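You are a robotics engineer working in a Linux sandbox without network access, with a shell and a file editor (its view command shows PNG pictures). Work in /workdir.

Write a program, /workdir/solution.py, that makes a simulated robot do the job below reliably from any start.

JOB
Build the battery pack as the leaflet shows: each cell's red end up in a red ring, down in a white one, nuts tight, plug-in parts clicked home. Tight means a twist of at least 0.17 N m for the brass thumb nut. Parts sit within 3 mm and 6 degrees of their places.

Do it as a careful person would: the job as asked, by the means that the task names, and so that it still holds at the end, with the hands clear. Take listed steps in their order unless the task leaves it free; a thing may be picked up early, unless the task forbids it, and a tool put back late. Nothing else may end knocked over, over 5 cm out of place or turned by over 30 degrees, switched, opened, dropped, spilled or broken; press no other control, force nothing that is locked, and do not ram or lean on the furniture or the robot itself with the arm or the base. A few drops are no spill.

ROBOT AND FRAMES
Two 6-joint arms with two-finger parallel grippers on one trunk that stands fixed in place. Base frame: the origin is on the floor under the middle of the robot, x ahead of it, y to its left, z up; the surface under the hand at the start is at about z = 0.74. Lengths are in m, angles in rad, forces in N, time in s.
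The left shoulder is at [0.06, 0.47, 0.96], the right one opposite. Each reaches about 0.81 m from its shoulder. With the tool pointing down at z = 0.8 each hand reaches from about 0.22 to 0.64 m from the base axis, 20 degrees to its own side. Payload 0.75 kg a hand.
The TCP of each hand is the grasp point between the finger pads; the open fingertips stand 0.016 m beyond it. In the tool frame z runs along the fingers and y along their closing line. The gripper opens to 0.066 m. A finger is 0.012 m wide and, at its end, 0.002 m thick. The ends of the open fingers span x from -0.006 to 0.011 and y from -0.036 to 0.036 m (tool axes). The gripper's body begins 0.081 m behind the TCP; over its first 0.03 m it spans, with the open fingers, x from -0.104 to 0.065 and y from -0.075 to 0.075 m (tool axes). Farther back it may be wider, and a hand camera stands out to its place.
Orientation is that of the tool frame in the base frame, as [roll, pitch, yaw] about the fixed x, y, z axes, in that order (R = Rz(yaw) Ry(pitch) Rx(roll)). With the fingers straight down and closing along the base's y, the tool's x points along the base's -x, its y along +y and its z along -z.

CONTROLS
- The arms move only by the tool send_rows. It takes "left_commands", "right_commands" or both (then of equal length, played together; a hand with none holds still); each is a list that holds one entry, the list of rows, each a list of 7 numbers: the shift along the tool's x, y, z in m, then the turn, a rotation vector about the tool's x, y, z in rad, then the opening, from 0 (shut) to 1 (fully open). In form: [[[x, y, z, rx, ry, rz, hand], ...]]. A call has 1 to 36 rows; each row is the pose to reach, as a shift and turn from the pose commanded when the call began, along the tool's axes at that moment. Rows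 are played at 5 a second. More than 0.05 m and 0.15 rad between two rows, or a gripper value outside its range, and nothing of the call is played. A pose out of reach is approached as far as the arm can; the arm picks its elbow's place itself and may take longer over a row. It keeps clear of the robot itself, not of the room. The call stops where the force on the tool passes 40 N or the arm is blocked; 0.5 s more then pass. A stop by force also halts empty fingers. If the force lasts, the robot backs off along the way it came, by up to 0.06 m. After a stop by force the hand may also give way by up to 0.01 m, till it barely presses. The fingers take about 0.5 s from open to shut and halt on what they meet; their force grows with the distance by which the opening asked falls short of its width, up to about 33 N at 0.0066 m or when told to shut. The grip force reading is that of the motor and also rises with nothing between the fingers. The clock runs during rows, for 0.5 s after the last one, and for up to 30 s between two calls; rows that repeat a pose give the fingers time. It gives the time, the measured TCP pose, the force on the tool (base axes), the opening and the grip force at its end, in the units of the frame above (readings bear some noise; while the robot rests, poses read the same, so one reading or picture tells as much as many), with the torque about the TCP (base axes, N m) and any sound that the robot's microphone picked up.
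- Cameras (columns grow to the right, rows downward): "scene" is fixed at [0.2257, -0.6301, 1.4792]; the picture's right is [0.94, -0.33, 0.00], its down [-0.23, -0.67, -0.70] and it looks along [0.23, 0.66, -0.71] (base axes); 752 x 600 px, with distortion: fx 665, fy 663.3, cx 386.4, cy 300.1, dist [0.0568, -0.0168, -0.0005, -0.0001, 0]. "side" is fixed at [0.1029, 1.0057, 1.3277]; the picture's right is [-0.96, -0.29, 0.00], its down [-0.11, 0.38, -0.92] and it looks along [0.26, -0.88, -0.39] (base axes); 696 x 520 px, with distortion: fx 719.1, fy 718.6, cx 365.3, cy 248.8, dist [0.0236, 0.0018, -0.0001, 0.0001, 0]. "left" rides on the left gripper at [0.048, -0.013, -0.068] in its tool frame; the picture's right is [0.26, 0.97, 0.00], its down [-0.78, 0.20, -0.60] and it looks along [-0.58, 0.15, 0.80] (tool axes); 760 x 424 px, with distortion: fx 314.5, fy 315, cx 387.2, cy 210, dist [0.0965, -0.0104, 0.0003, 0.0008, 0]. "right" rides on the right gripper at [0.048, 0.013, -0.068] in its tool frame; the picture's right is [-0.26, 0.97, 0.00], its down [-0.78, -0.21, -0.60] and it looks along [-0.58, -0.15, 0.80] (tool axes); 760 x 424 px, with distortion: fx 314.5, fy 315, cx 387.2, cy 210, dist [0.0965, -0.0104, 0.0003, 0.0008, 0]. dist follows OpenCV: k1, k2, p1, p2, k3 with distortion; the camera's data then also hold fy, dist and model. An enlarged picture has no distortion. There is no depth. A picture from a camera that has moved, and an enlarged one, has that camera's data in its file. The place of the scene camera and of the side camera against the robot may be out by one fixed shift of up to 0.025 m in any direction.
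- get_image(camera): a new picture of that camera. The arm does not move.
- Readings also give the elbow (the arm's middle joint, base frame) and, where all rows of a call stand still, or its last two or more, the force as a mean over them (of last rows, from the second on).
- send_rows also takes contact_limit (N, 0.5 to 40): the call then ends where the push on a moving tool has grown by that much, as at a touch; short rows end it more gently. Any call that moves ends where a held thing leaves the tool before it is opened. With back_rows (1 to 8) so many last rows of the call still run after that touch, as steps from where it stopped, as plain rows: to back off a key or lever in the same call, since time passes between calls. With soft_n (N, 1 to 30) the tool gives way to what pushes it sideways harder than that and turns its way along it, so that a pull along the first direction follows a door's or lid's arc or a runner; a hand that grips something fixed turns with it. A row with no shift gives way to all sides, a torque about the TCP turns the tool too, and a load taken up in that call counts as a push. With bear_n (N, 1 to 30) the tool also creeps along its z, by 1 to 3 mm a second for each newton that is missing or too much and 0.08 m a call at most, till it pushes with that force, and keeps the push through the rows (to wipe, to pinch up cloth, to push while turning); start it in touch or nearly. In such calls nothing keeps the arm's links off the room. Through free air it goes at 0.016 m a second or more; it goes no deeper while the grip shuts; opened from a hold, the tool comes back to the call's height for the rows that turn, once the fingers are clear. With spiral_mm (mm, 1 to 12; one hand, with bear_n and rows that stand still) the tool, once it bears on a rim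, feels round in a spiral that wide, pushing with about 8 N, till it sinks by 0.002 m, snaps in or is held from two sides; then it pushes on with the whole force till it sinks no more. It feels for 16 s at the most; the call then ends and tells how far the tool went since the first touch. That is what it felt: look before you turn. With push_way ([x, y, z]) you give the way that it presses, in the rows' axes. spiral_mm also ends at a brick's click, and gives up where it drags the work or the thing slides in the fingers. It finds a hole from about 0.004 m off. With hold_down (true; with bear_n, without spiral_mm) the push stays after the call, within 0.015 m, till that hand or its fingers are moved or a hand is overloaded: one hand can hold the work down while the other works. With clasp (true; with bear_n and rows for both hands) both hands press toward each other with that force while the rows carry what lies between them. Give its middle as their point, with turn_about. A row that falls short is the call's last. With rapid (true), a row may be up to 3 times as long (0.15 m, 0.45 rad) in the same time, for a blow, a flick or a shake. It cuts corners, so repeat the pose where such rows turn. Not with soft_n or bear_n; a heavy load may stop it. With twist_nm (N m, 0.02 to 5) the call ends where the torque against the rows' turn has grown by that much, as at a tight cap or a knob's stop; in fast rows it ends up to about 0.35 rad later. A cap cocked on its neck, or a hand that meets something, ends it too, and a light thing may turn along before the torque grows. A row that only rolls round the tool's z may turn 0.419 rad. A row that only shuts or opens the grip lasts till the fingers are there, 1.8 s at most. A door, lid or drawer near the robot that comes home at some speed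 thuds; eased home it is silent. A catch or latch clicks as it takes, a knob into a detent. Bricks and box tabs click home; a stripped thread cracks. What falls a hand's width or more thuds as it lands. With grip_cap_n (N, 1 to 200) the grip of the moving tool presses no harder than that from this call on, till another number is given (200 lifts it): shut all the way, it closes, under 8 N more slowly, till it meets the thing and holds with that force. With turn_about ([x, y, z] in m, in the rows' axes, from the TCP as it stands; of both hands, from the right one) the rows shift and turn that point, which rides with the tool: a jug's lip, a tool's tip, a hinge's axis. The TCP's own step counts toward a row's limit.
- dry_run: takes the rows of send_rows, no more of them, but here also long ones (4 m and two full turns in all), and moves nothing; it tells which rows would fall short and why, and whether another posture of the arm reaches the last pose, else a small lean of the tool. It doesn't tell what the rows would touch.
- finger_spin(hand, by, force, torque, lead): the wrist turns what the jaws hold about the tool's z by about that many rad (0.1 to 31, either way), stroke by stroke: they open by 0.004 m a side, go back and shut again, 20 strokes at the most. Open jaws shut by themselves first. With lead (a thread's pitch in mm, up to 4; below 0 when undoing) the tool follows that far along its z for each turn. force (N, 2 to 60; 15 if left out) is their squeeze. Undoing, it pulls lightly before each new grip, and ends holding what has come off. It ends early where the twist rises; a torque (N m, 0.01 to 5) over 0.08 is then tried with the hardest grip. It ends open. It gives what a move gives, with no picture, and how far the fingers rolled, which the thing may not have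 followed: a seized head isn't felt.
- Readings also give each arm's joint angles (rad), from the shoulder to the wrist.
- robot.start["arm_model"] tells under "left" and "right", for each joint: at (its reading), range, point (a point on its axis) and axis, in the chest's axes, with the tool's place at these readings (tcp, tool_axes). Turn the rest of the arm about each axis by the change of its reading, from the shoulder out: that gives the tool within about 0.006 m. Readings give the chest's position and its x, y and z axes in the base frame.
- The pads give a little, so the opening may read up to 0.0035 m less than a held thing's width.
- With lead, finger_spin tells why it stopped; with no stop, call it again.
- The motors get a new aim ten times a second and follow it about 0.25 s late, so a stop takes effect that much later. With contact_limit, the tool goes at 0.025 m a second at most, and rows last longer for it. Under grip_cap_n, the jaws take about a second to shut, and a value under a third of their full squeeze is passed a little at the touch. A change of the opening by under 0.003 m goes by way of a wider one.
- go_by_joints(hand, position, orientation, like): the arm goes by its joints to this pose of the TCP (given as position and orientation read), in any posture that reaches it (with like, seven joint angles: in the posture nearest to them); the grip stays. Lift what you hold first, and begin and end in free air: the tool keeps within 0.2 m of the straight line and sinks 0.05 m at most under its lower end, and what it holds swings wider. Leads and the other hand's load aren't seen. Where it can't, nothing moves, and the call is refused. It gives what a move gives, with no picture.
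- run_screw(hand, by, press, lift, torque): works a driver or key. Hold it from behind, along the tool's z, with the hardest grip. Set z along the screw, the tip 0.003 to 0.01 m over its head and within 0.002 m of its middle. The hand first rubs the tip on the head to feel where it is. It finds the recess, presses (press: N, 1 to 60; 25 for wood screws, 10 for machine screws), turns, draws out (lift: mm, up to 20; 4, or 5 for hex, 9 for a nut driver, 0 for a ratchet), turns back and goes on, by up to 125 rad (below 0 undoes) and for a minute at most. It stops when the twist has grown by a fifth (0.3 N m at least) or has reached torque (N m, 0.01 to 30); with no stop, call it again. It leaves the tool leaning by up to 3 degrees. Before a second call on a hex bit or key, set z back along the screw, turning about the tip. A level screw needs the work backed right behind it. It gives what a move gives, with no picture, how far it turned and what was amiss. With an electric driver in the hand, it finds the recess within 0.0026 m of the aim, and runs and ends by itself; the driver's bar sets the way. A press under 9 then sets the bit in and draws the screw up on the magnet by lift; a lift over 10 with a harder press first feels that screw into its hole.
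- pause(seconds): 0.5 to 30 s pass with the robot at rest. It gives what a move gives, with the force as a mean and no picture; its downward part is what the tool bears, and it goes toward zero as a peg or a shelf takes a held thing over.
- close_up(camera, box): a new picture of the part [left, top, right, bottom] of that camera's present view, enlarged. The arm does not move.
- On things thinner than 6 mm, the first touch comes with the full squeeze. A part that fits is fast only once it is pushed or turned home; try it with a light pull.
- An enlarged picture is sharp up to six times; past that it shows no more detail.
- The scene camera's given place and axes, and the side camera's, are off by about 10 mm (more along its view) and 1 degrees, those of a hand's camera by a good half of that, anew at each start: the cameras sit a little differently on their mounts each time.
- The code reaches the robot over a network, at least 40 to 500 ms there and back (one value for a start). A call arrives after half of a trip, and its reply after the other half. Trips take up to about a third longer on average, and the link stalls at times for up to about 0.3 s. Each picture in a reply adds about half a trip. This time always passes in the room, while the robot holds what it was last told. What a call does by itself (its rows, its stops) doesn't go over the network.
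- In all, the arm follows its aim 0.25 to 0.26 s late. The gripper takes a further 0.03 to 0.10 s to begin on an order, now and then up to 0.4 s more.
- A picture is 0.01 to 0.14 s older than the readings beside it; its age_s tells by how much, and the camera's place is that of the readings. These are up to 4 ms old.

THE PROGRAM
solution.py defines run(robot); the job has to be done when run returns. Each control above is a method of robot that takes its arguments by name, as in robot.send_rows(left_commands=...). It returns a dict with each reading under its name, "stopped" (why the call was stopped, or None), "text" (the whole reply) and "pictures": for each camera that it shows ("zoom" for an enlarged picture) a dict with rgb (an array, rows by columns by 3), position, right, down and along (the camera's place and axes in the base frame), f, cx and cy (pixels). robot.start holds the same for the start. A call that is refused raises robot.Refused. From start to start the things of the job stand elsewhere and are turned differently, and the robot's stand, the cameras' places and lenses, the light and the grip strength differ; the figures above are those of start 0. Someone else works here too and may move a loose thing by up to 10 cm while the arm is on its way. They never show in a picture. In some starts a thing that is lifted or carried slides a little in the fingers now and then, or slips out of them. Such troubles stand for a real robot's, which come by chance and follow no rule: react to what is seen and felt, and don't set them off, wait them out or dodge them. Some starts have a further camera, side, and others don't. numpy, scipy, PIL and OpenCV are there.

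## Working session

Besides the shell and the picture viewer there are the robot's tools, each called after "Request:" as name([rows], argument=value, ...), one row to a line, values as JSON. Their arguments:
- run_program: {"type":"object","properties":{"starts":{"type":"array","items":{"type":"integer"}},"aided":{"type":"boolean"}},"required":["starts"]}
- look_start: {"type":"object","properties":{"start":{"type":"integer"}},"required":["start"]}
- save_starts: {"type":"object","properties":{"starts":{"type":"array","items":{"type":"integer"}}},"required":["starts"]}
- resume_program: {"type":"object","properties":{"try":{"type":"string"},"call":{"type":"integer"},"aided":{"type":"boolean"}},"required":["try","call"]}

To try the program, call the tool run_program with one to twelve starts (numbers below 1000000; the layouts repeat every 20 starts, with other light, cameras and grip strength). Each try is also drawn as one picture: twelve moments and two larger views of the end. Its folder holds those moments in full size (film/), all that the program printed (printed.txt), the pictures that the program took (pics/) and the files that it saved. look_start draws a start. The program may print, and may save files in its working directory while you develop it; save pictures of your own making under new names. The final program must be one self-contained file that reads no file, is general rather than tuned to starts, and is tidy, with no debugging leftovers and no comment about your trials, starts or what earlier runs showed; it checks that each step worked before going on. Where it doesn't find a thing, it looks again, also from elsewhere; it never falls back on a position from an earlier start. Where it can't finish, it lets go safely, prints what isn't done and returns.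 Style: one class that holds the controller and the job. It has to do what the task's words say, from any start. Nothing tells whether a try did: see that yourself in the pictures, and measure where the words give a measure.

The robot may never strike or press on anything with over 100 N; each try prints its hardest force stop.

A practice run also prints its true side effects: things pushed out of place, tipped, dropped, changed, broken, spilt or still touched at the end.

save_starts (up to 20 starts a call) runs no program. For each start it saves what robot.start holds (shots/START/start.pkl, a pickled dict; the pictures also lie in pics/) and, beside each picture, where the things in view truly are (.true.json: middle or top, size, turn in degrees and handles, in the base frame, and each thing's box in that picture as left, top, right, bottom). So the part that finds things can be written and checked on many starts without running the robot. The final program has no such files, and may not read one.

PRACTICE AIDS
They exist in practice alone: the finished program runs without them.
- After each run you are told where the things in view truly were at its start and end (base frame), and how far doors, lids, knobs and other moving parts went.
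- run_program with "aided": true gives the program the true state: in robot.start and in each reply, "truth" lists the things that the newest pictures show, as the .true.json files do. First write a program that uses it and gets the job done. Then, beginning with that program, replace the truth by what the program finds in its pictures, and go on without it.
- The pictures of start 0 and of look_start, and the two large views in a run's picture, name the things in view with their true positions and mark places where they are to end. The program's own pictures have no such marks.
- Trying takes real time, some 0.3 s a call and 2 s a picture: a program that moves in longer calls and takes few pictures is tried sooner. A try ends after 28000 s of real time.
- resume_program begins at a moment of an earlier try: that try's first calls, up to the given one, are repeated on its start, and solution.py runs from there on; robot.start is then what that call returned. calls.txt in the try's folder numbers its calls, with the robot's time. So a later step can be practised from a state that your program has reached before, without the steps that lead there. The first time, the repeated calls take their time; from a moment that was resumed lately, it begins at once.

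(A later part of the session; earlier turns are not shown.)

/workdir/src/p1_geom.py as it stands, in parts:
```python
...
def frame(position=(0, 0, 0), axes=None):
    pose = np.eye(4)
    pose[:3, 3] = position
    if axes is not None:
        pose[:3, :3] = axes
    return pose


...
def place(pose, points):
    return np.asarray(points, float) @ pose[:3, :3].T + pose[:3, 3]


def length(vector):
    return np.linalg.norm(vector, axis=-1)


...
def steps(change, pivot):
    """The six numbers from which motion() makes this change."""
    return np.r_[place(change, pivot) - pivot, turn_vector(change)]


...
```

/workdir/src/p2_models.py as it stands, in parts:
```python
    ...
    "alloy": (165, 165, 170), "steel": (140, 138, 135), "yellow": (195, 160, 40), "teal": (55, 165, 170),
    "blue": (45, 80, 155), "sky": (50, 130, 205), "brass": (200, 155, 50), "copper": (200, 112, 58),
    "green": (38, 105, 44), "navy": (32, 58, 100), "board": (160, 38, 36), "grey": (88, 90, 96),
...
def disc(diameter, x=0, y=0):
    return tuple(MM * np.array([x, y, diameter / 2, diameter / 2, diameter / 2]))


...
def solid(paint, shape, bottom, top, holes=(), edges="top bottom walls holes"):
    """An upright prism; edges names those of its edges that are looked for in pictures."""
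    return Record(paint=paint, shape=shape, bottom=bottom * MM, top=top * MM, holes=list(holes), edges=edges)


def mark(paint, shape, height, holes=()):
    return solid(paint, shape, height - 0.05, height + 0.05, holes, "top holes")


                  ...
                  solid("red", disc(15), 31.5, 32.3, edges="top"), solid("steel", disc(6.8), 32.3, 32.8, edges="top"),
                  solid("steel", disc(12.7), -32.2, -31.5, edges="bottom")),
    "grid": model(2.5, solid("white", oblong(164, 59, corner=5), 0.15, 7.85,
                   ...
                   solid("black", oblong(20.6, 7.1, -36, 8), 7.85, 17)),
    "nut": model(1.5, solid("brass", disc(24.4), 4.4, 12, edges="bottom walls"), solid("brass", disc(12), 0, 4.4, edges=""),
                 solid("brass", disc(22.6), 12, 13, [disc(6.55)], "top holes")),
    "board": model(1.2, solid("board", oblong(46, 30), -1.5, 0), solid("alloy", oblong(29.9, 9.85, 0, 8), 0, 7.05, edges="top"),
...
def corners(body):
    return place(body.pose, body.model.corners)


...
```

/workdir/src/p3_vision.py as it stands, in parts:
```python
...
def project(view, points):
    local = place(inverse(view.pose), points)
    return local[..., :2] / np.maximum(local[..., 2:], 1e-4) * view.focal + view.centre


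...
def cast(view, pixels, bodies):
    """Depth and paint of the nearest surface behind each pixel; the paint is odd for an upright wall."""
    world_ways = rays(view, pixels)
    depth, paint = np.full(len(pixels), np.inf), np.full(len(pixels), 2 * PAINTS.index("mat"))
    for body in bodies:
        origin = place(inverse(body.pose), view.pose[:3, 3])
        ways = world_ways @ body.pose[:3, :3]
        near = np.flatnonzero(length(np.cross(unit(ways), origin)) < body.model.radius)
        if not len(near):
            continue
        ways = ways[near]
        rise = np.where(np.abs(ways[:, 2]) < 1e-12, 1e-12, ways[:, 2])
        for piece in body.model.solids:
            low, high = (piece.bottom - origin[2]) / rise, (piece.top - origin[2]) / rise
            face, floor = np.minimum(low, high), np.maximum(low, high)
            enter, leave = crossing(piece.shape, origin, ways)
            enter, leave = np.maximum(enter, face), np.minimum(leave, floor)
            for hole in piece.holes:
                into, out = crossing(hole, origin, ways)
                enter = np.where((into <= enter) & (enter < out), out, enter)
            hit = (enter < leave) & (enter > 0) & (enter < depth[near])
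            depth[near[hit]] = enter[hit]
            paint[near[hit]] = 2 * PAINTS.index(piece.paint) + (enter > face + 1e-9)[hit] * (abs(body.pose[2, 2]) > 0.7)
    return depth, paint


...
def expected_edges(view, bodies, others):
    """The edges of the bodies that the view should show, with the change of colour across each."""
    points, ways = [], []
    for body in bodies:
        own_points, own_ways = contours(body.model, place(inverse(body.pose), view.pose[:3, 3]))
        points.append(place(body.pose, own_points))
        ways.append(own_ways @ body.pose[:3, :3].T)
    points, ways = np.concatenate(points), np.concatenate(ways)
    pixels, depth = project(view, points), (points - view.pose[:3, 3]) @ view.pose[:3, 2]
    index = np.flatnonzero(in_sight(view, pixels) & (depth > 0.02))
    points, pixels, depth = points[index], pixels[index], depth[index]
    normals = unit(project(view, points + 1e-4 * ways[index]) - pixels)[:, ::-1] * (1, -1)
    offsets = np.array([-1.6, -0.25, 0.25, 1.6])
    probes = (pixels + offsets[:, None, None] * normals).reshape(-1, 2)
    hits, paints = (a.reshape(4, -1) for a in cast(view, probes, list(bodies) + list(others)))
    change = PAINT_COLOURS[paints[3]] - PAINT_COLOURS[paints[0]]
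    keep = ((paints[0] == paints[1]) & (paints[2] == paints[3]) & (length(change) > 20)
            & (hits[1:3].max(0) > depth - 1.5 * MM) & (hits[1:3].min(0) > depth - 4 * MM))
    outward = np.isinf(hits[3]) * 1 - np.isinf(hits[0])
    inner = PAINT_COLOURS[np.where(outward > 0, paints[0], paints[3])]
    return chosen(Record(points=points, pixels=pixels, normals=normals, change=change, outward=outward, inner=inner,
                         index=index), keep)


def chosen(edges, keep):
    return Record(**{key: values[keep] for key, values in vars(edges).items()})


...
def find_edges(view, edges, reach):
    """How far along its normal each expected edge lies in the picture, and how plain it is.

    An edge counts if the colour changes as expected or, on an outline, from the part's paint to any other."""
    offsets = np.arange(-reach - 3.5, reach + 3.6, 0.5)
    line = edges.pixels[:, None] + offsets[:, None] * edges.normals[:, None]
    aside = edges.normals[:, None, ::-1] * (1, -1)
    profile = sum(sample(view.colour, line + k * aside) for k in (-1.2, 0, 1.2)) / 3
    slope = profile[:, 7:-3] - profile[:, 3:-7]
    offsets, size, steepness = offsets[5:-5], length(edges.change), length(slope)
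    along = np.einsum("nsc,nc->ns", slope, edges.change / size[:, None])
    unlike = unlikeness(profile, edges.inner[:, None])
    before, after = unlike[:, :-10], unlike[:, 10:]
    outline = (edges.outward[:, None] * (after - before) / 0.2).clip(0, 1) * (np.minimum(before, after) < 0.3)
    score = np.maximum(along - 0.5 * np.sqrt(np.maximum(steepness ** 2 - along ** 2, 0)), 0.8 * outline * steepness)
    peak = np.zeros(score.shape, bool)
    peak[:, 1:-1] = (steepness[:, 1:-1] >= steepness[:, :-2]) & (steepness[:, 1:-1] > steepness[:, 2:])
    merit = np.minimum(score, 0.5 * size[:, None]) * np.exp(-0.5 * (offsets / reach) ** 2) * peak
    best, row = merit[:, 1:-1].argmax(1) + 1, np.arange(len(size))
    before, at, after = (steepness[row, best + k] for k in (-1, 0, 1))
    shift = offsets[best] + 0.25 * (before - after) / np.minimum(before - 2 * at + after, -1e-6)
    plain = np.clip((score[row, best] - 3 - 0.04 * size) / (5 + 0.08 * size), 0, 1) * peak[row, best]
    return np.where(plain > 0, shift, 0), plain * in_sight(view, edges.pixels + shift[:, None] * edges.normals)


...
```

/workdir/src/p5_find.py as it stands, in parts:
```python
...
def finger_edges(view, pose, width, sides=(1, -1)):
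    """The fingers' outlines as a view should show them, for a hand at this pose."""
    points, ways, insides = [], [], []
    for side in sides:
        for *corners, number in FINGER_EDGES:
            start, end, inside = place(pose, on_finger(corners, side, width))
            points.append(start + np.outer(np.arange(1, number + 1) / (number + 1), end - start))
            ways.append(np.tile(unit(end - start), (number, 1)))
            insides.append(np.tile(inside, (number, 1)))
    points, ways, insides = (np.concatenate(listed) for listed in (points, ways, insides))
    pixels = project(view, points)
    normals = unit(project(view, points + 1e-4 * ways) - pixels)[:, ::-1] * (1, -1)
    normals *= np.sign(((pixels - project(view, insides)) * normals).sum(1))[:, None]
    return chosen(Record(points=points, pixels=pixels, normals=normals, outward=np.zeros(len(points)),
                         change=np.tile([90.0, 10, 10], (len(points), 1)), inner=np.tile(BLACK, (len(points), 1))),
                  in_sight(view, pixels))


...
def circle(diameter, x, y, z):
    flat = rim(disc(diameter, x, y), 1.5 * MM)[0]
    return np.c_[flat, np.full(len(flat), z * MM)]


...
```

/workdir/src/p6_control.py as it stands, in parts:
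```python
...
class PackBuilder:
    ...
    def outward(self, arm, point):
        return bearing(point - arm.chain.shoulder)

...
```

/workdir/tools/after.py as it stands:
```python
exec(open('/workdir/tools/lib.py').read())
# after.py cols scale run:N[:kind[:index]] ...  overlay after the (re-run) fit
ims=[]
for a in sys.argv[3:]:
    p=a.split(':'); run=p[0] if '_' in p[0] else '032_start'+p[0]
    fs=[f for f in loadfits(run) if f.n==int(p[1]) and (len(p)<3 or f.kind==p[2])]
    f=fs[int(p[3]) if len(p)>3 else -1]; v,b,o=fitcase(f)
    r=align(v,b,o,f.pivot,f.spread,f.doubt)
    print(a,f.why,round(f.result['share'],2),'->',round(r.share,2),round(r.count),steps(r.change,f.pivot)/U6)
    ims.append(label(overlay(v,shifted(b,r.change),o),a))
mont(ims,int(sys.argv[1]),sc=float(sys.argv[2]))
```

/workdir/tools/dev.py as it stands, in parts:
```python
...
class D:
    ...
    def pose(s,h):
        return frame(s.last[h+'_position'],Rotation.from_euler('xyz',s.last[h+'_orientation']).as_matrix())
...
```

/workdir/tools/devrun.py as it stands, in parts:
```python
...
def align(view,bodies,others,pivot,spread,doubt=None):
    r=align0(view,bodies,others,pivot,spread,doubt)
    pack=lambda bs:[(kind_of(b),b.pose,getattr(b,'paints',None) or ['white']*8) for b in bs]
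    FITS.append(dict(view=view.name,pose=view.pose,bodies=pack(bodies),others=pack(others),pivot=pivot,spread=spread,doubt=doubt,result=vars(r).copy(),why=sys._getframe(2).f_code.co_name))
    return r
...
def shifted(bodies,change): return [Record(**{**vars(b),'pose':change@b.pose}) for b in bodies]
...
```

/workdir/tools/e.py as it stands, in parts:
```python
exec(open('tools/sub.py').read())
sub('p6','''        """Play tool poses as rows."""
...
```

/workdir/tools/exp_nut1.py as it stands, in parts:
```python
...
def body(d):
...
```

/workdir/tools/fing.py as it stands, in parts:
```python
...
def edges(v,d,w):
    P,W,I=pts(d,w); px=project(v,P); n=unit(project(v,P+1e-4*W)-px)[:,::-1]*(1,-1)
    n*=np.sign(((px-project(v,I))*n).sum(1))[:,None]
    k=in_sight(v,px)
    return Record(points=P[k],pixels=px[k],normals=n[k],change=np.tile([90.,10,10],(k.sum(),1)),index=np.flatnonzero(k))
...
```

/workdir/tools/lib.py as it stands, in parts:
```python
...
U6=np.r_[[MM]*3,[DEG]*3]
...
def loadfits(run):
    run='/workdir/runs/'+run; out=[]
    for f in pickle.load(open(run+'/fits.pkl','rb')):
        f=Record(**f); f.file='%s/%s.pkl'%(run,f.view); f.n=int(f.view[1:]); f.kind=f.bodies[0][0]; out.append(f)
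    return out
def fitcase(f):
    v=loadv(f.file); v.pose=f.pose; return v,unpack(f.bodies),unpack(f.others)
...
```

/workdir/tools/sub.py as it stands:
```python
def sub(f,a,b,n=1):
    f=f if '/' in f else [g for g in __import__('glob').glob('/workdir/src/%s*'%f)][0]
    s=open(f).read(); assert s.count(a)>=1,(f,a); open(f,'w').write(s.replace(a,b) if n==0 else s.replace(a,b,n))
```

View /workdir/v/m.png

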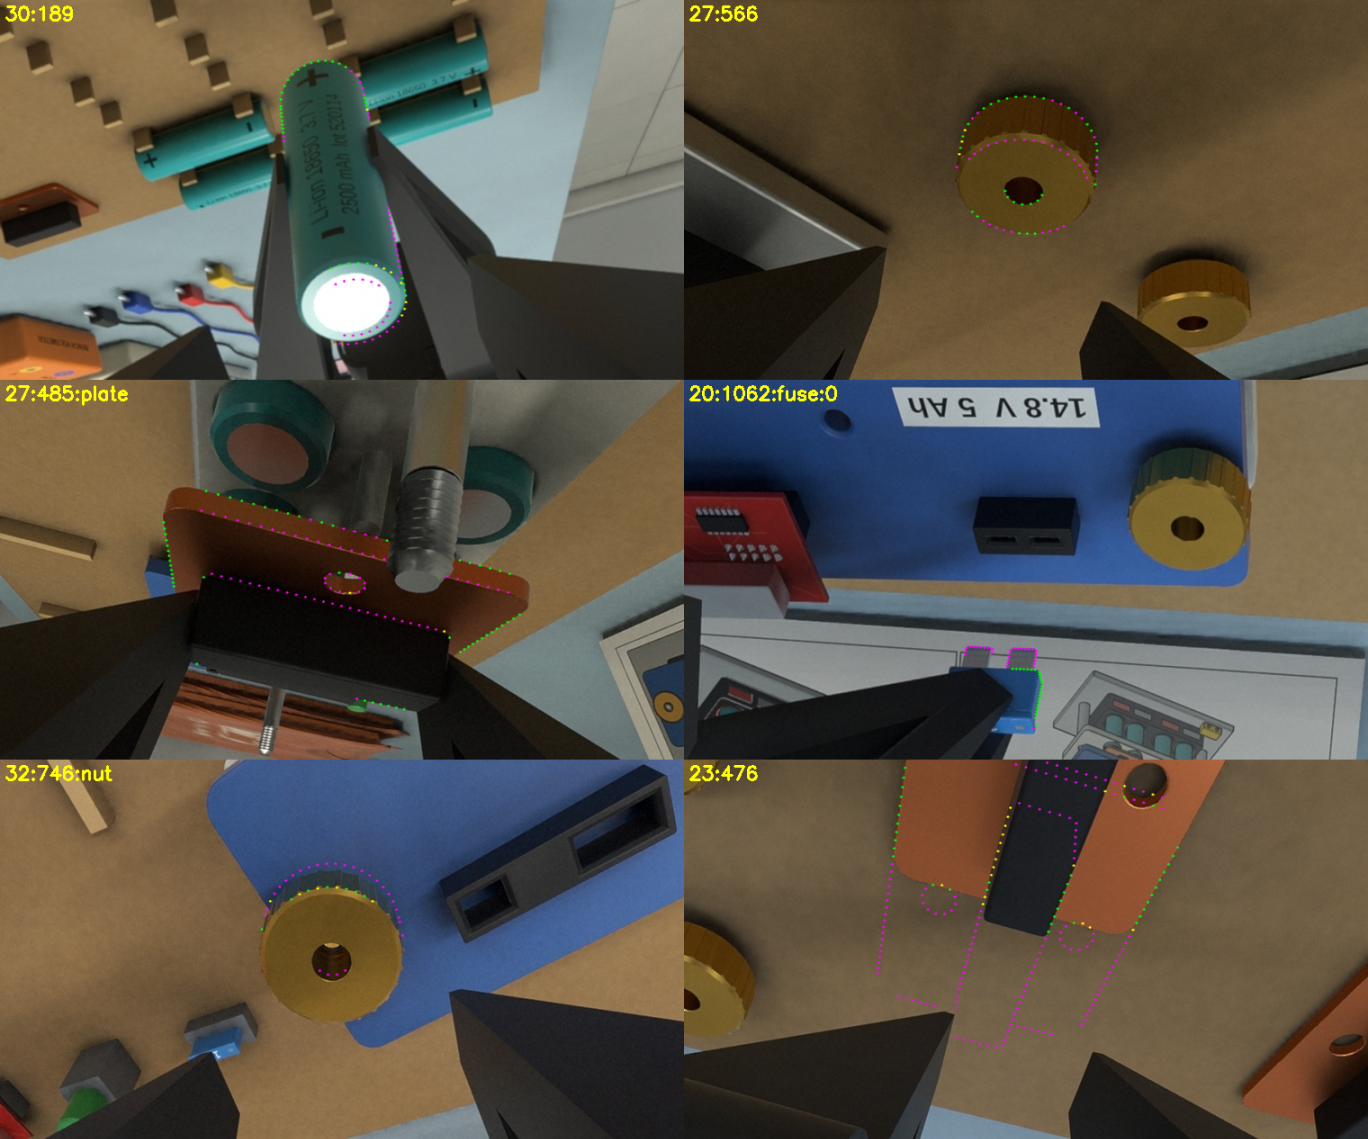

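```bash
cd /workdir; cp -r src src_032; cat > tools/reg.py <<'EOF'
exec(open('/workdir/tools/lib.py').read())
import collections, multiprocessing as mp
cv2.setNumThreads(1)
def cases():
    S=collections.defaultdict(list)
    for run in sorted(glob.glob('runs/032_*')):
        by=collections.defaultdict(list)
        for f in loadfits(run[5:]): by[(f.n,f.kind,f.why,len(f.bodies)>1)].append(f)
        for (n,k,w,m),l in by.items():
            f=max(l,key=lambda f:f.result['share']); f.name='%s:%d'%(run[-2:],n)
            if f.result['count']>0 and w not in('prepare','find_holder','find_pack') and not (k=='holder' and not m): S[(k+'+'*m,w)].append(f)
    rs=np.random.RandomState(0); out=[]
    for k,l in S.items():
        l.sort(key=lambda f:f.result['share'])
        if k[0]=='holder+': l=[f for f in l if f.result['share']>0.36]
        out+=[(k,f) for f in l[:4]+[l[4+i] for i in rs.permutation(max(len(l)-4,0))[:6]]]
    return out
def one(a):
    k,f=a; v,b,o=fitcase(f); r=align(v,b,o,f.pivot,f.spread,f.doubt)
    rs=np.random.RandomState(f.n); t=rs.uniform(0,6.28); d=frame(rs.uniform(15,30)*MM*np.array([np.cos(t),np.sin(t),0]))
    z=align(v,shifted(b,d),o,place(d,f.pivot),f.spread,(5*MM,0*EZ))
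    return k,f.name,r.share,r.count,steps(r.change,f.pivot)/U6,z.share,z.count
if __name__=='__main__':
    R=mp.Pool(2).map(one,cases()); pickle.dump(R,open('/tmp/reg_%s.pkl'%sys.argv[1],'wb'))
    B=pickle.load(open('/tmp/reg_%s.pkl'%sys.argv[2],'rb'))
    for k in sorted(set(r[0] for r in R)):
        p=[(r,b) for r,b in zip(R,B) if r[0]==k]; s=np.array([[r[2],b[2],r[5],b[5],length((r[4]-b[4])[:3])] for r,b in p])
        print('%-26s min %.2f(%.2f) med %.2f(%.2f) null max %.2f(%.2f) moved %.1f'%(k,*s[:,:2].min(0),*np.median(s[:,:2],0),*s[:,2:4].max(0),np.median(s[:,4])),' '.join('%s:%.1f'%(r[1],x) for (r,b),x in zip(p,s[:,4]) if x>0.9))
EOF
time python3 tools/reg.py old old >/dev/null
cat > tools/t.py <<'EOF'
exec(open('tools/sub.py').read())
sub('p2','solid("brass", disc(24.4), 4.4, 12, edges="bottom walls")','solid("brass", disc(24.4), 4.4, 12)')
sub('p2','solid("brass", disc(22.6), 12, 13, [disc(6.55)], "top holes")','solid("brass", disc(22.6), 12, 13, [disc(6.55)], "holes")')
sub('p2','solid("steel", disc(12.7), -32.2, -31.5, edges="bottom")','solid("steel", disc(12.7), -31.8, -31.5, edges="bottom")')
sub('p3','''    return chosen(Record(points=points, pixels=pixels, normals=normals, change=change, outward=outward, inner=inner,
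                         index=index), keep)''','''    return chosen(Record(points=points, pixels=pixels, normals=normals, change=change, outward=outward, inner=inner,
                         light=PAINT_COLOURS[paints, 0].mean(0)), keep)''')
sub('p3','''    slope = profile[:, 7:-3] - profile[:, 3:-7]
''','''    dimness = (edges.light[:, None] + 10) / ((profile[:, 7:-3, 0] + profile[:, 3:-7, 0]) / 2 + 10)
    slope = (profile[:, 7:-3] - profile[:, 3:-7]) * np.median(dimness, axis=1).clip(1, 2.2)[:, None, None]
''')
sub('p5','''inner=np.tile(BLACK, (len(points), 1))),''','''inner=np.tile(BLACK, (len(points), 1)),
                         light=np.zeros(len(points))),''')
EOF
python3 tools/t.py; time python3 tools/reg.py a old
```

```text
('board', 'check_grip')    min 0.59(0.57) med 0.60(0.59) null max 0.34(0.25) moved 0.0 
('board', 'locate')        min 1.00(1.00) med 1.00(1.00) null max 0.12(0.12) moved 0.0 
('board', 'survey')        min 0.88(0.87) med 0.91(0.90) null max 0.94(0.92) moved 0.0 
('cell', '<genexpr>')      min 0.37(0.32) med 0.55(0.52) null max 0.16(0.13) moved 0.8 25:73:2.1 30:225:1.4 30:198:3.0 30:216:5.2 20:338:0.9
('cell', 'check_grip')     min 0.53(0.47) med 0.78(0.73) null max 0.44(0.39) moved 0.2 21:168:2.0 30:160:1.1
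('cell', 'inspect')        min 0.67(0.54) med 0.77(0.76) null max 0.44(0.19) moved 0.0 
('cell', 'locate')         min 0.67(0.39) med 0.78(0.57) null max 0.68(0.50) moved 0.1 
('cell', 'survey')         min 0.76(0.76) med 0.85(0.84) null max 0.81(0.81) moved 0.0 
('cover', 'check_grip')    min 0.85(0.81) med 0.90(0.86) null max 0.63(0.50) moved 0.0 
('cover', 'inspect')       min 0.85(0.82) med 0.87(0.85) null max 0.61(0.56) moved 0.0 
('cover', 'line_up')       min 0.95(0.73) med 0.98(0.96) null max 0.49(0.49) moved 0.0 
('cover', 'locate')        min 0.61(0.85) med 0.93(0.92) null max 0.96(0.96) moved 0.0 23:591:3.9
('cover', 'side_view')     min 0.77(0.67) med 0.79(0.70) null max 0.37(0.37) moved 0.1 
('cover', 'survey')        min 0.68(0.68) med 0.83(0.82) null max 0.59(0.57) moved 0.0 
('fuse', 'check_grip')     min 0.32(0.29) med 0.51(0.47) null max 0.27(0.27) moved 0.0 
('fuse', 'locate')         min 1.00(1.00) med 1.00(1.00) null max 0.00(0.00) moved 0.0 
('fuse', 'survey')         min 0.22(0.23) med 0.58(0.57) null max 0.26(0.24) moved 0.0 
('grid', 'check_grip')     min 0.80(0.80) med 0.93(0.92) null max 0.94(0.93) moved 0.0 
('grid', 'inspect')        min 0.69(0.59) med 0.83(0.82) null max 0.53(0.52) moved 0.0 
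('grid', 'line_up')        min 0.51(0.34) med 0.77(0.66) null max 0.41(0.38) moved 0.0 
('grid', 'locate')         min 0.95(0.94) med 1.00(1.00) null max 0.64(0.64) moved 0.0 
('grid', 'survey')         min 0.84(0.84) med 0.86(0.87) null max 0.88(0.88) moved 0.0 
('holder+', 'inspect')     min 0.60(0.57) med 0.82(0.77) null max 0.28(0.26) moved 0.0 
('holder+', 'line_up')     min 0.43(0.33) med 0.79(0.73) null max 0.34(0.32) moved 0.1 
('holder+', 'side_view')   min 0.67(0.55) med 0.70(0.59) null max 0.27(0.26) moved 0.4 20:1003:1.1 20:1096:1.4 20:1123:1.2
('holder+', 'sight_nut')   min 0.38(0.35) med 0.59(0.49) null max 0.44(0.43) moved 0.0 
('nut', 'check_grip')      min 0.64(0.54) med 0.79(0.74) null max 0.24(0.22) moved 2.1 32:742:3.0 20:806:1.9 21:781:3.1 22:522:3.2 26:561:3.3 20:573:2.3 21:755:1.8
('nut', 'locate')          min 0.70(0.22) med 0.85(0.42) null max 0.06(0.04) moved 1.8 27:574:6.0 27:598:6.0 27:590:6.1 27:582:6.6 22:502:2.2 32:496:1.2 22:708:1.3 20:765:1.2
('nut', 'sight_nut')       min 0.36(0.26) med 0.54(0.68) null max 0.20(0.19) moved 1.5 32:746:1.4 32:770:1.4 32:754:1.6 32:762:2.5 23:815:1.5 21:610:1.4 25:640:1.7 22:652:1.6 21:665:1.3
('nut', 'survey')          min 0.42(0.44) med 0.55(0.48) null max 0.66(0.63) moved 1.6 27:588:1.1 22:40:1.9 23:639:1.8 31:42:2.4 20:38:2.9 30:42:1.8 27:46:1.4
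('plate', 'check_grip')    min 0.43(0.35) med 0.54(0.46) null max 0.35(0.32) moved 0.0 27:500:2.1 31:471:6.0
('plate', 'inspect')       min 0.62(0.55) med 0.82(0.81) null max 0.60(0.89) moved 0.0 
('plate', 'locate')        min 0.02(0.02) med 0.97(0.93) null max 0.99(0.91) moved 0.0 
('plate', 'survey')        min 0.91(0.81) med 0.97(0.91) null max 0.98(0.98) moved 0.0 
('probe', 'survey')        min 0.73(0.76) med 0.80(0.80) null max 0.86(0.85) moved 0.0 
real	0m44.084s
user	1m20.692s
sys	0m1.835s

real	1m6.001s
user	2m4.106s
sys	0m2.506s
```

```bash
cd /workdir; cat tools/dimfit.py | head -50; cat >> tools/lib.py <<'EOF'
def crop(im,v,pts,size=330,margin=1.25):
    p=project(v,pts); c=(p.min(0)+p.max(0))/2; h=np.ptp(p,axis=0).max()/2*margin; return c,h
def zoomed(v,b,o,size=330,margin=1.3):
    p=project(v,np.concatenate([corners(x) for x in b])); c=(p.min(0)+p.max(0))/2; h=np.ptp(p,axis=0).max()/2*margin; k=size/2/h
    im=cv2.warpAffine(v.rgb[:,:,::-1].copy(),np.array([[k,0,size/2-k*c[0]],[0,k,size/2-k*c[1]]]),(size,size),flags=cv2.INTER_CUBIC)
    im=(255*(im/255.)**0.75).astype(np.uint8); e=expected_edges(v,b,o)
    if len(e.points):
        s,w=find_edges(v,e,3)
        for q,a,x in zip(e.pixels,s,w): cv2.circle(im,tuple(((k*(q-c)+size/2)*16).astype(int)),16,(0,255,0) if x>0 and abs(a)<1 else (0,255,255) if x>0 else (255,0,255),-1,cv2.LINE_AA,4)
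    return im
EOF
sed -e 's/overlay(v,shifted(b,r.change),o)/zoomed(v,shifted(b,r.change),o)/' tools/after.py > tools/afterz.py
python3 tools/afterz.py 4 1 27:574 22:502 32:742:nut 22:522:nut 21:736:nut 20:573:nut 32:746:nut 23:815:nut 21:610:nut 25:640:nut 22:652:nut 20:765
```

```text
# joint fit of model dimensions; cases: (view, body pose, spread about the body's origin, others)
def dimfit(build,p0,cases,sig=None,rounds=7,show=None):
    names=list(p0); p=np.array([p0[k] for k in names],float); P0=p.copy(); n=len(p)
    sig=np.array([(sig or {}).get(k,1.5) for k in names])
    mk=lambda q:build(**dict(zip(names,q)))
    poses=[c[1].copy() for c in cases]
    for it in range(rounds):
        m=mk(p); ms=[mk(p+1e-4*e) for e in np.eye(n)]
        N=n+6*len(cases); H=np.zeros((N,N)); g=np.zeros(N); H[:n,:n]=np.diag(sig**-2.); g[:n]=-(p-P0)/sig**2; shares=[]
        for i,(v,T0,spread,others) in enumerate(cases):
            T=poses[i]; b=Record(model=m,pose=T); sl=slice(n+6*i,n+6*i+6)
            B=np.linalg.inv(spread); H[sl,sl]+=B; g[sl]-=B@offset(T0,T)
            e=expected_edges(v,[b],others)
            if len(e.points)<10: continue
            reach=[10,8,6,4,3,3,3,3,3,3][it]
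            s,w=find_edges(v,e,reach); shares.append((w*(abs(s)<1)).mean()); w=w/(1+(s/(.5*reach))**2)
            eye=place(inverse(T),v.pose[:3,3]); c0=contours(m,eye)[0]
            J=np.zeros((len(s),N))
            for k,mm in enumerate(ms):
                c1=contours(mm,eye)[0]
                if len(c1)==len(c0): J[:,k]=((project(v,place(T,c1[e.index]))-e.pixels)*e.normals).sum(1)/1e-4
            J[:,sl]=pixel_rates(v,e.points,e.normals,T[:3,3]); t=1/(.25*(1+w.sum()/25))
            H+=t*J.T@(J*w[:,None]); g+=t*J.T@(w*s)
        d=np.linalg.solve(H,g); p+=d[:n]
        poses=[motion(d[n+6*i:n+6*i+6],T[:3,3])@T for i,T in enumerate(poses)]
    C=np.sqrt(np.diag(np.linalg.inv(H)))
    print(', '.join('%s=%.2f(%.2f)'%x for x in zip(names,p,C))); print('shares',np.array(shares))
    for c,T in zip(cases,poses): print(offset(c[1],T)/U6)
    if show: mont([overlay(c[0],[Record(model=mk(p),pose=T)],c[3]) for c,T in zip(cases,poses)],show[0],sc=show[1])
    return poses
def onholder(v):
    "correct the view's pose by the holder"
    h=v.bodies[0]; r=align(v,[h],v.bodies[1:],h.pose[:3,3],leeway(2,.4),(4*MM,0*EZ))
    print('holder',round(r.share,2),steps(r.change,h.pose[:3,3])/U6)
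    v.pose=inverse(r.change)@v.pose; v.hand=inverse(r.change)@v.hand; return r
27:574 locate 0.27 -> 0.7 54 [ 0.99 -0.26  0.44  1.41  0.92 -0.45]
22:502 locate 0.61 -> 0.92 72 [-0.95  0.09  0.37  1.43  0.87 -0.22]
32:742:nut check_grip 0.56 -> 0.63 29 [-0.44  0.17  0.39  0.94  1.86  0.08]
22:522:nut check_grip 0.96 -> 0.83 25 [-0.26  3.01  1.44  8.27  0.51  0.05]
21:736:nut check_grip 0.68 -> 0.67 27 [-0.12  0.06 -0.18  1.79  2.38 -0.03]
20:573:nut check_grip 0.95 -> 0.86 26 [-0.39  2.98  1.14  7.68  1.64  0.19]
32:746:nut sight_nut 0.28 -> 0.63 49 [ 0.33 -0.83 -1.74  0.24  0.26 -0.  ]
23:815:nut sight_nut 0.69 -> 0.38 23 [ 0.47  0.09  1.63  0.24  0.25 -0.  ]
21:610:nut sight_nut 0.77 -> 0.36 24 [ 0.    0.85  1.45 -0.05 -0.04  0.  ]
25:640:nut sight_nut 0.81 -> 0.48 30 [-0.31  0.69  1.69 -0.11 -0.06  0.  ]
22:652:nut sight_nut 0.73 -> 0.43 28 [-0.03  0.56  1.44  0.17  0.05 -0.  ]
20:765 locate 0.94 -> 0.95 80 [ 0.56  0.26 -1.28 -1.06  0.59 -2.78]
```

View /workdir/v/m.png

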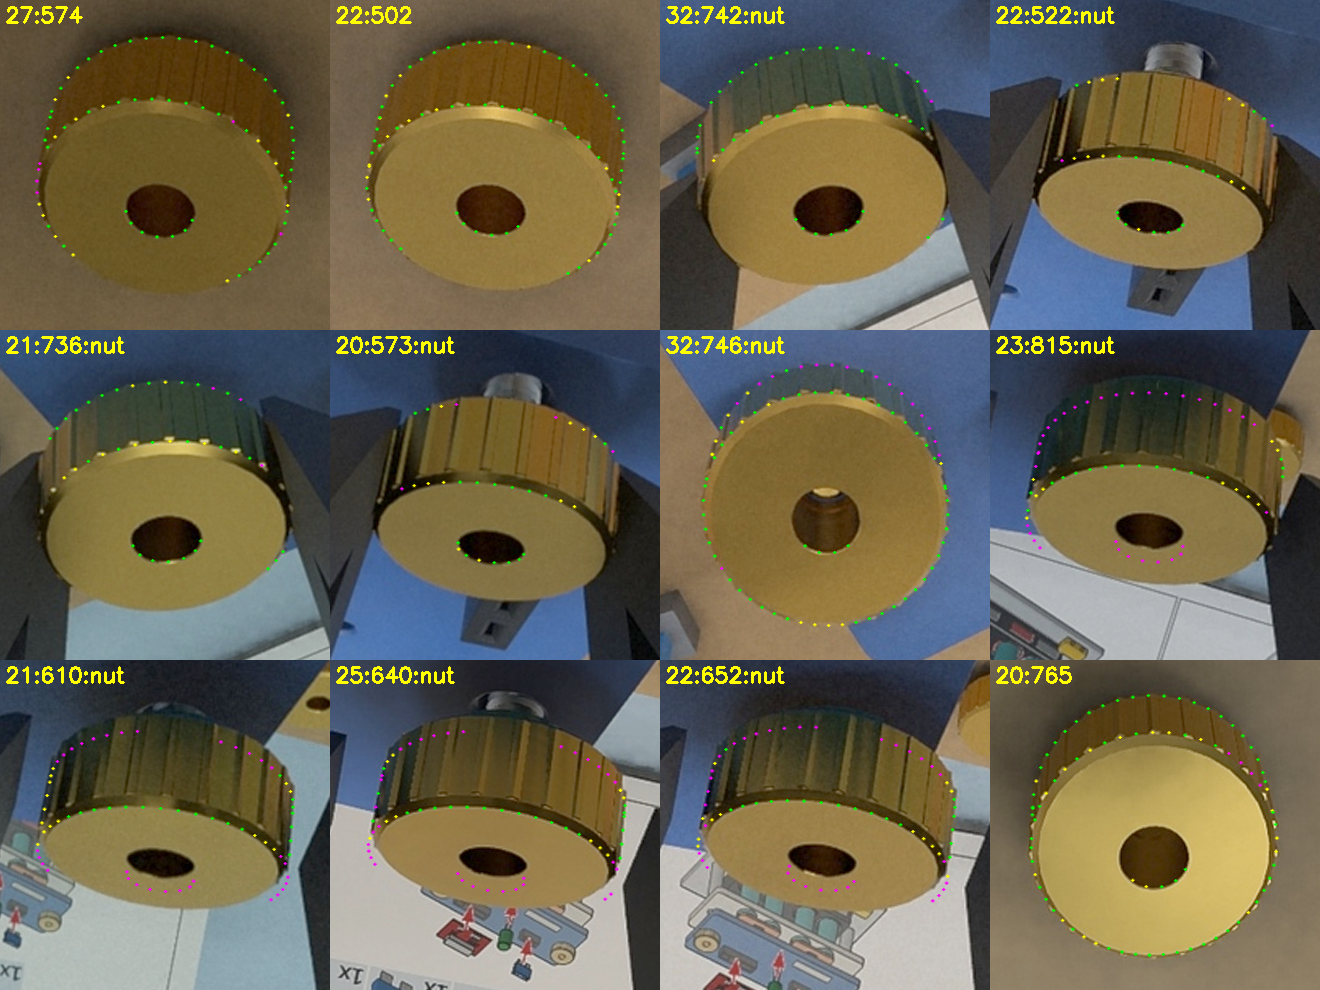

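```bash
cd /workdir; cat > tools/t.py <<'EOF'
exec(open('tools/sub.py').read())
sub('p2','solid("brass", disc(22.6), 12, 13, [disc(6.55)], "holes")','solid("brass", disc(22.6), 12, 13, edges="top"), mark("bore", disc(6.55), 13)')
sub('p2','"brass": (200, 155, 50)','"brass": (175, 135, 45), "bore": (70, 42, 15)')
sub('p3','''            paint[near[hit]] = 2 * PAINTS.index(piece.paint) + (enter > face + 1e-9)[hit] * (abs(body.pose[2, 2]) > 0.7)''','''            shaded = abs(body.pose[2, 2]) > 0.7 and piece.paint != "brass"
            paint[near[hit]] = 2 * PAINTS.index(piece.paint) + (enter > face + 1e-9)[hit] * shaded''')
sub('p3','the paint is odd for an upright wall.','the paint is odd for a wall in shade.')
sub('p3','''light=PAINT_COLOURS[paints, 0].mean(0))''','''light=PAINT_COLOURS[paints, 0].mean(0), index=index)''')
EOF
python3 tools/t.py;python3 tools/afterz.py 4 1 27:574 22:502 32:742:nut 22:522:nut 21:736:nut 20:573:nut 32:746:nut 23:815:nut 21:610:nut 25:640:nut 22:652:nut 20:765
```

```text
27:574 locate 0.27 -> 0.61 48 [ 1.51 -0.87 -0.06 -0.43 -0.47  0.  ]
22:502 locate 0.61 -> 0.92 74 [-0.58 -0.43  0.07 -0.36 -0.3  -0.03]
32:742:nut check_grip 0.56 -> 0.67 36 [-0.24  0.04 -0.1  -0.41 -0.47 -0.03]
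22:522:nut check_grip 0.96 -> 0.99 44 [ 0.11 -0.52 -0.42 -0.18  0.18 -0.  ]
21:736:nut check_grip 0.68 -> 0.8 38 [ 0.2  -0.15 -0.47  0.17  0.59 -0.  ]
20:573:nut check_grip 0.95 -> 0.99 44 [ 0.09  0.36 -0.24 -0.73  0.37 -0.01]
32:746:nut sight_nut 0.28 -> 0.6 46 [ 0.27 -0.81 -1.6   0.06 -0.21  0.  ]
23:815:nut sight_nut 0.69 -> 0.65 39 [ 0.48  0.    0.05  0.55  0.12 -0.  ]
21:610:nut sight_nut 0.77 -> 0.69 51 [-0.18  0.72  0.04  0.24 -0.23 -0.  ]
25:640:nut sight_nut 0.81 -> 0.81 59 [-0.12  0.68 -0.02 -0.12 -0.01  0.  ]
22:652:nut sight_nut 0.73 -> 0.73 53 [ 0.01  0.53 -0.15  0.49 -0.23  0.  ]
20:765 locate 0.94 -> 0.98 74 [ 0.63  0.38 -1.39 -0.36  0.18 -0.89]
```

View /workdir/v/m.png

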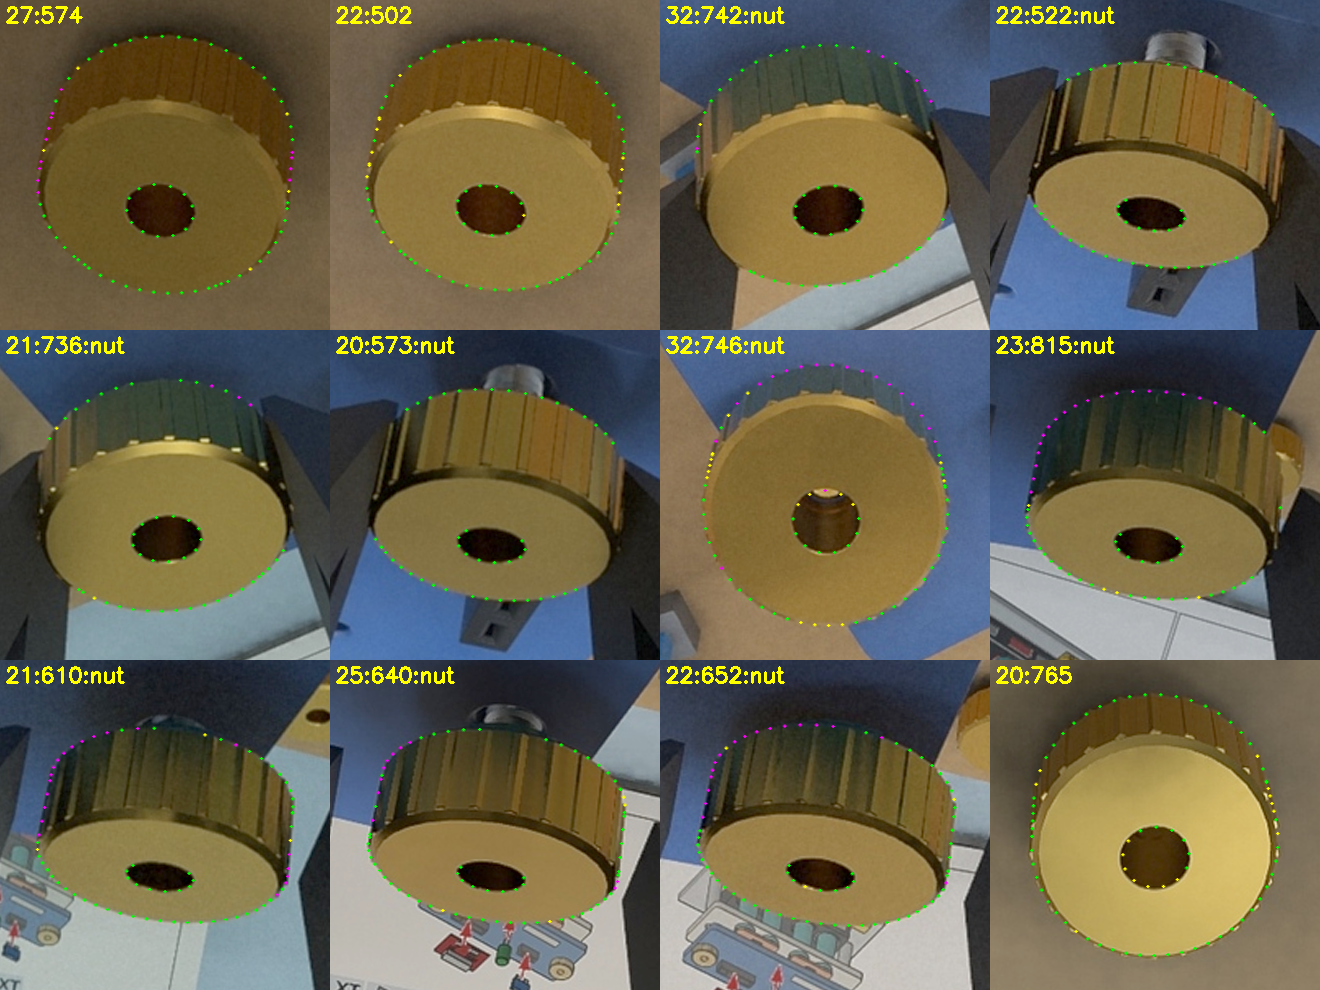

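```bash
cd /workdir; python3 tools/reg.py a old | grep nut; cat > tools/t.py <<'EOF'
exec(open('tools/sub.py').read())
sub('p3','''(edges.outward[:, None] * (after - before) / 0.2).clip(0, 1) * (np.minimum(before, after) < 0.3)''','''(edges.outward[:, None] * (after - before) / 0.2 + 0.5 * abs(edges.outward[:, None])).clip(0, 1) * (np.minimum(before, after) < 0.3)''')
EOF
python3 tools/t.py; python3 tools/reg.py b a
```

```text
('holder+', 'sight_nut')   min 0.38(0.35) med 0.59(0.49) null max 0.44(0.43) moved 0.0 
('nut', 'check_grip')      min 0.67(0.54) med 0.87(0.74) null max 0.25(0.22) moved 0.8 32:742:3.4 20:806:2.3 21:781:2.4 21:755:1.2
('nut', 'locate')          min 0.61(0.22) med 0.92(0.42) null max 0.30(0.04) moved 2.1 27:574:6.9 27:598:6.6 27:590:6.7 27:582:7.0 22:502:2.7 32:496:1.6 22:708:1.5 20:765:1.4
('nut', 'sight_nut')       min 0.59(0.26) med 0.67(0.68) null max 0.15(0.19) moved 0.3 32:746:1.3 32:770:1.0 32:754:1.5 32:762:2.5
('nut', 'survey')          min 0.42(0.44) med 0.58(0.48) null max 0.55(0.63) moved 1.0 22:40:1.8 23:639:1.4 31:42:10.1 20:38:2.5 30:42:1.2
('board', 'check_grip')    min 0.60(0.58) med 0.60(0.59) null max 0.34(0.34) moved 0.0 
('board', 'locate')        min 1.00(1.00) med 1.00(1.00) null max 0.12(0.12) moved 0.0 
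('board', 'survey')        min 0.88(0.88) med 0.91(0.91) null max 0.93(0.94) moved 0.0 
('cell', '<genexpr>')      min 0.37(0.37) med 0.55(0.55) null max 0.16(0.16) moved 0.0 
('cell', 'check_grip')     min 0.53(0.53) med 0.77(0.78) null max 0.45(0.44) moved 0.0 
('cell', 'inspect')        min 0.67(0.67) med 0.77(0.77) null max 0.44(0.44) moved 0.0 
('cell', 'locate')         min 0.67(0.67) med 0.79(0.78) null max 0.69(0.68) moved 0.0 
('cell', 'survey')         min 0.76(0.76) med 0.85(0.85) null max 0.81(0.81) moved 0.0 
('cover', 'check_grip')    min 0.85(0.85) med 0.90(0.90) null max 0.87(0.63) moved 0.0 
('cover', 'inspect')       min 0.85(0.85) med 0.87(0.87) null max 0.61(0.61) moved 0.0 
('cover', 'line_up')       min 0.95(0.95) med 0.99(0.98) null max 0.49(0.49) moved 0.0 
('cover', 'locate')        min 0.64(0.65) med 0.93(0.93) null max 0.96(0.96) moved 0.0 
('cover', 'side_view')     min 0.77(0.77) med 0.79(0.79) null max 0.37(0.37) moved 0.0 
('cover', 'survey')        min 0.70(0.68) med 0.83(0.83) null max 0.59(0.59) moved 0.0 
('fuse', 'check_grip')     min 0.31(0.32) med 0.56(0.51) null max 0.27(0.27) moved 0.0 20:1087:1.7 20:1071:1.0
('fuse', 'locate')         min 1.00(1.00) med 1.00(1.00) null max 0.00(0.00) moved 0.0 
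('fuse', 'survey')         min 0.33(0.22) med 0.60(0.58) null max 0.32(0.26) moved 0.0 22:40:2.4
('grid', 'check_grip')     min 0.93(0.80) med 0.96(0.93) null max 0.95(0.94) moved 0.0 
('grid', 'inspect')        min 0.69(0.69) med 0.83(0.83) null max 0.53(0.53) moved 0.0 
('grid', 'line_up')        min 0.51(0.51) med 0.77(0.77) null max 0.41(0.41) moved 0.0 
('grid', 'locate')         min 1.00(0.95) med 1.00(1.00) null max 0.64(0.64) moved 0.0 
('grid', 'survey')         min 0.84(0.84) med 0.86(0.86) null max 0.88(0.88) moved 0.0 
('holder+', 'inspect')     min 0.62(0.60) med 0.83(0.82) null max 0.28(0.28) moved 0.0 
('holder+', 'line_up')     min 0.43(0.43) med 0.79(0.79) null max 0.34(0.34) moved 0.0 
('holder+', 'side_view')   min 0.68(0.68) med 0.71(0.71) null max 0.27(0.27) moved 0.0 
('holder+', 'sight_nut')   min 0.38(0.38) med 0.59(0.59) null max 0.44(0.44) moved 0.0 
('nut', 'check_grip')      min 0.69(0.67) med 0.88(0.87) null max 0.25(0.25) moved 0.0 
('nut', 'locate')          min 0.37(0.61) med 0.92(0.92) null max 0.35(0.30) moved 0.3 22:708:6.8
('nut', 'sight_nut')       min 0.65(0.59) med 0.68(0.67) null max 0.15(0.15) moved 0.0 
('nut', 'survey')          min 0.40(0.42) med 0.59(0.58) null max 0.67(0.55) moved 0.1 27:572:5.4 31:42:2.9
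('plate', 'check_grip')    min 0.43(0.43) med 0.55(0.54) null max 0.25(0.35) moved 0.0 
('plate', 'inspect')       min 0.62(0.62) med 0.82(0.82) null max 0.60(0.60) moved 0.0 
('plate', 'locate')        min 0.02(0.02) med 0.97(0.97) null max 0.98(0.99) moved 0.0 
('plate', 'survey')        min 0.91(0.91) med 0.97(0.97) null max 0.99(0.98) moved 0.0 
('probe', 'survey')        min 0.73(0.73) med 0.80(0.80) null max 0.86(0.86) moved 0.0 
```

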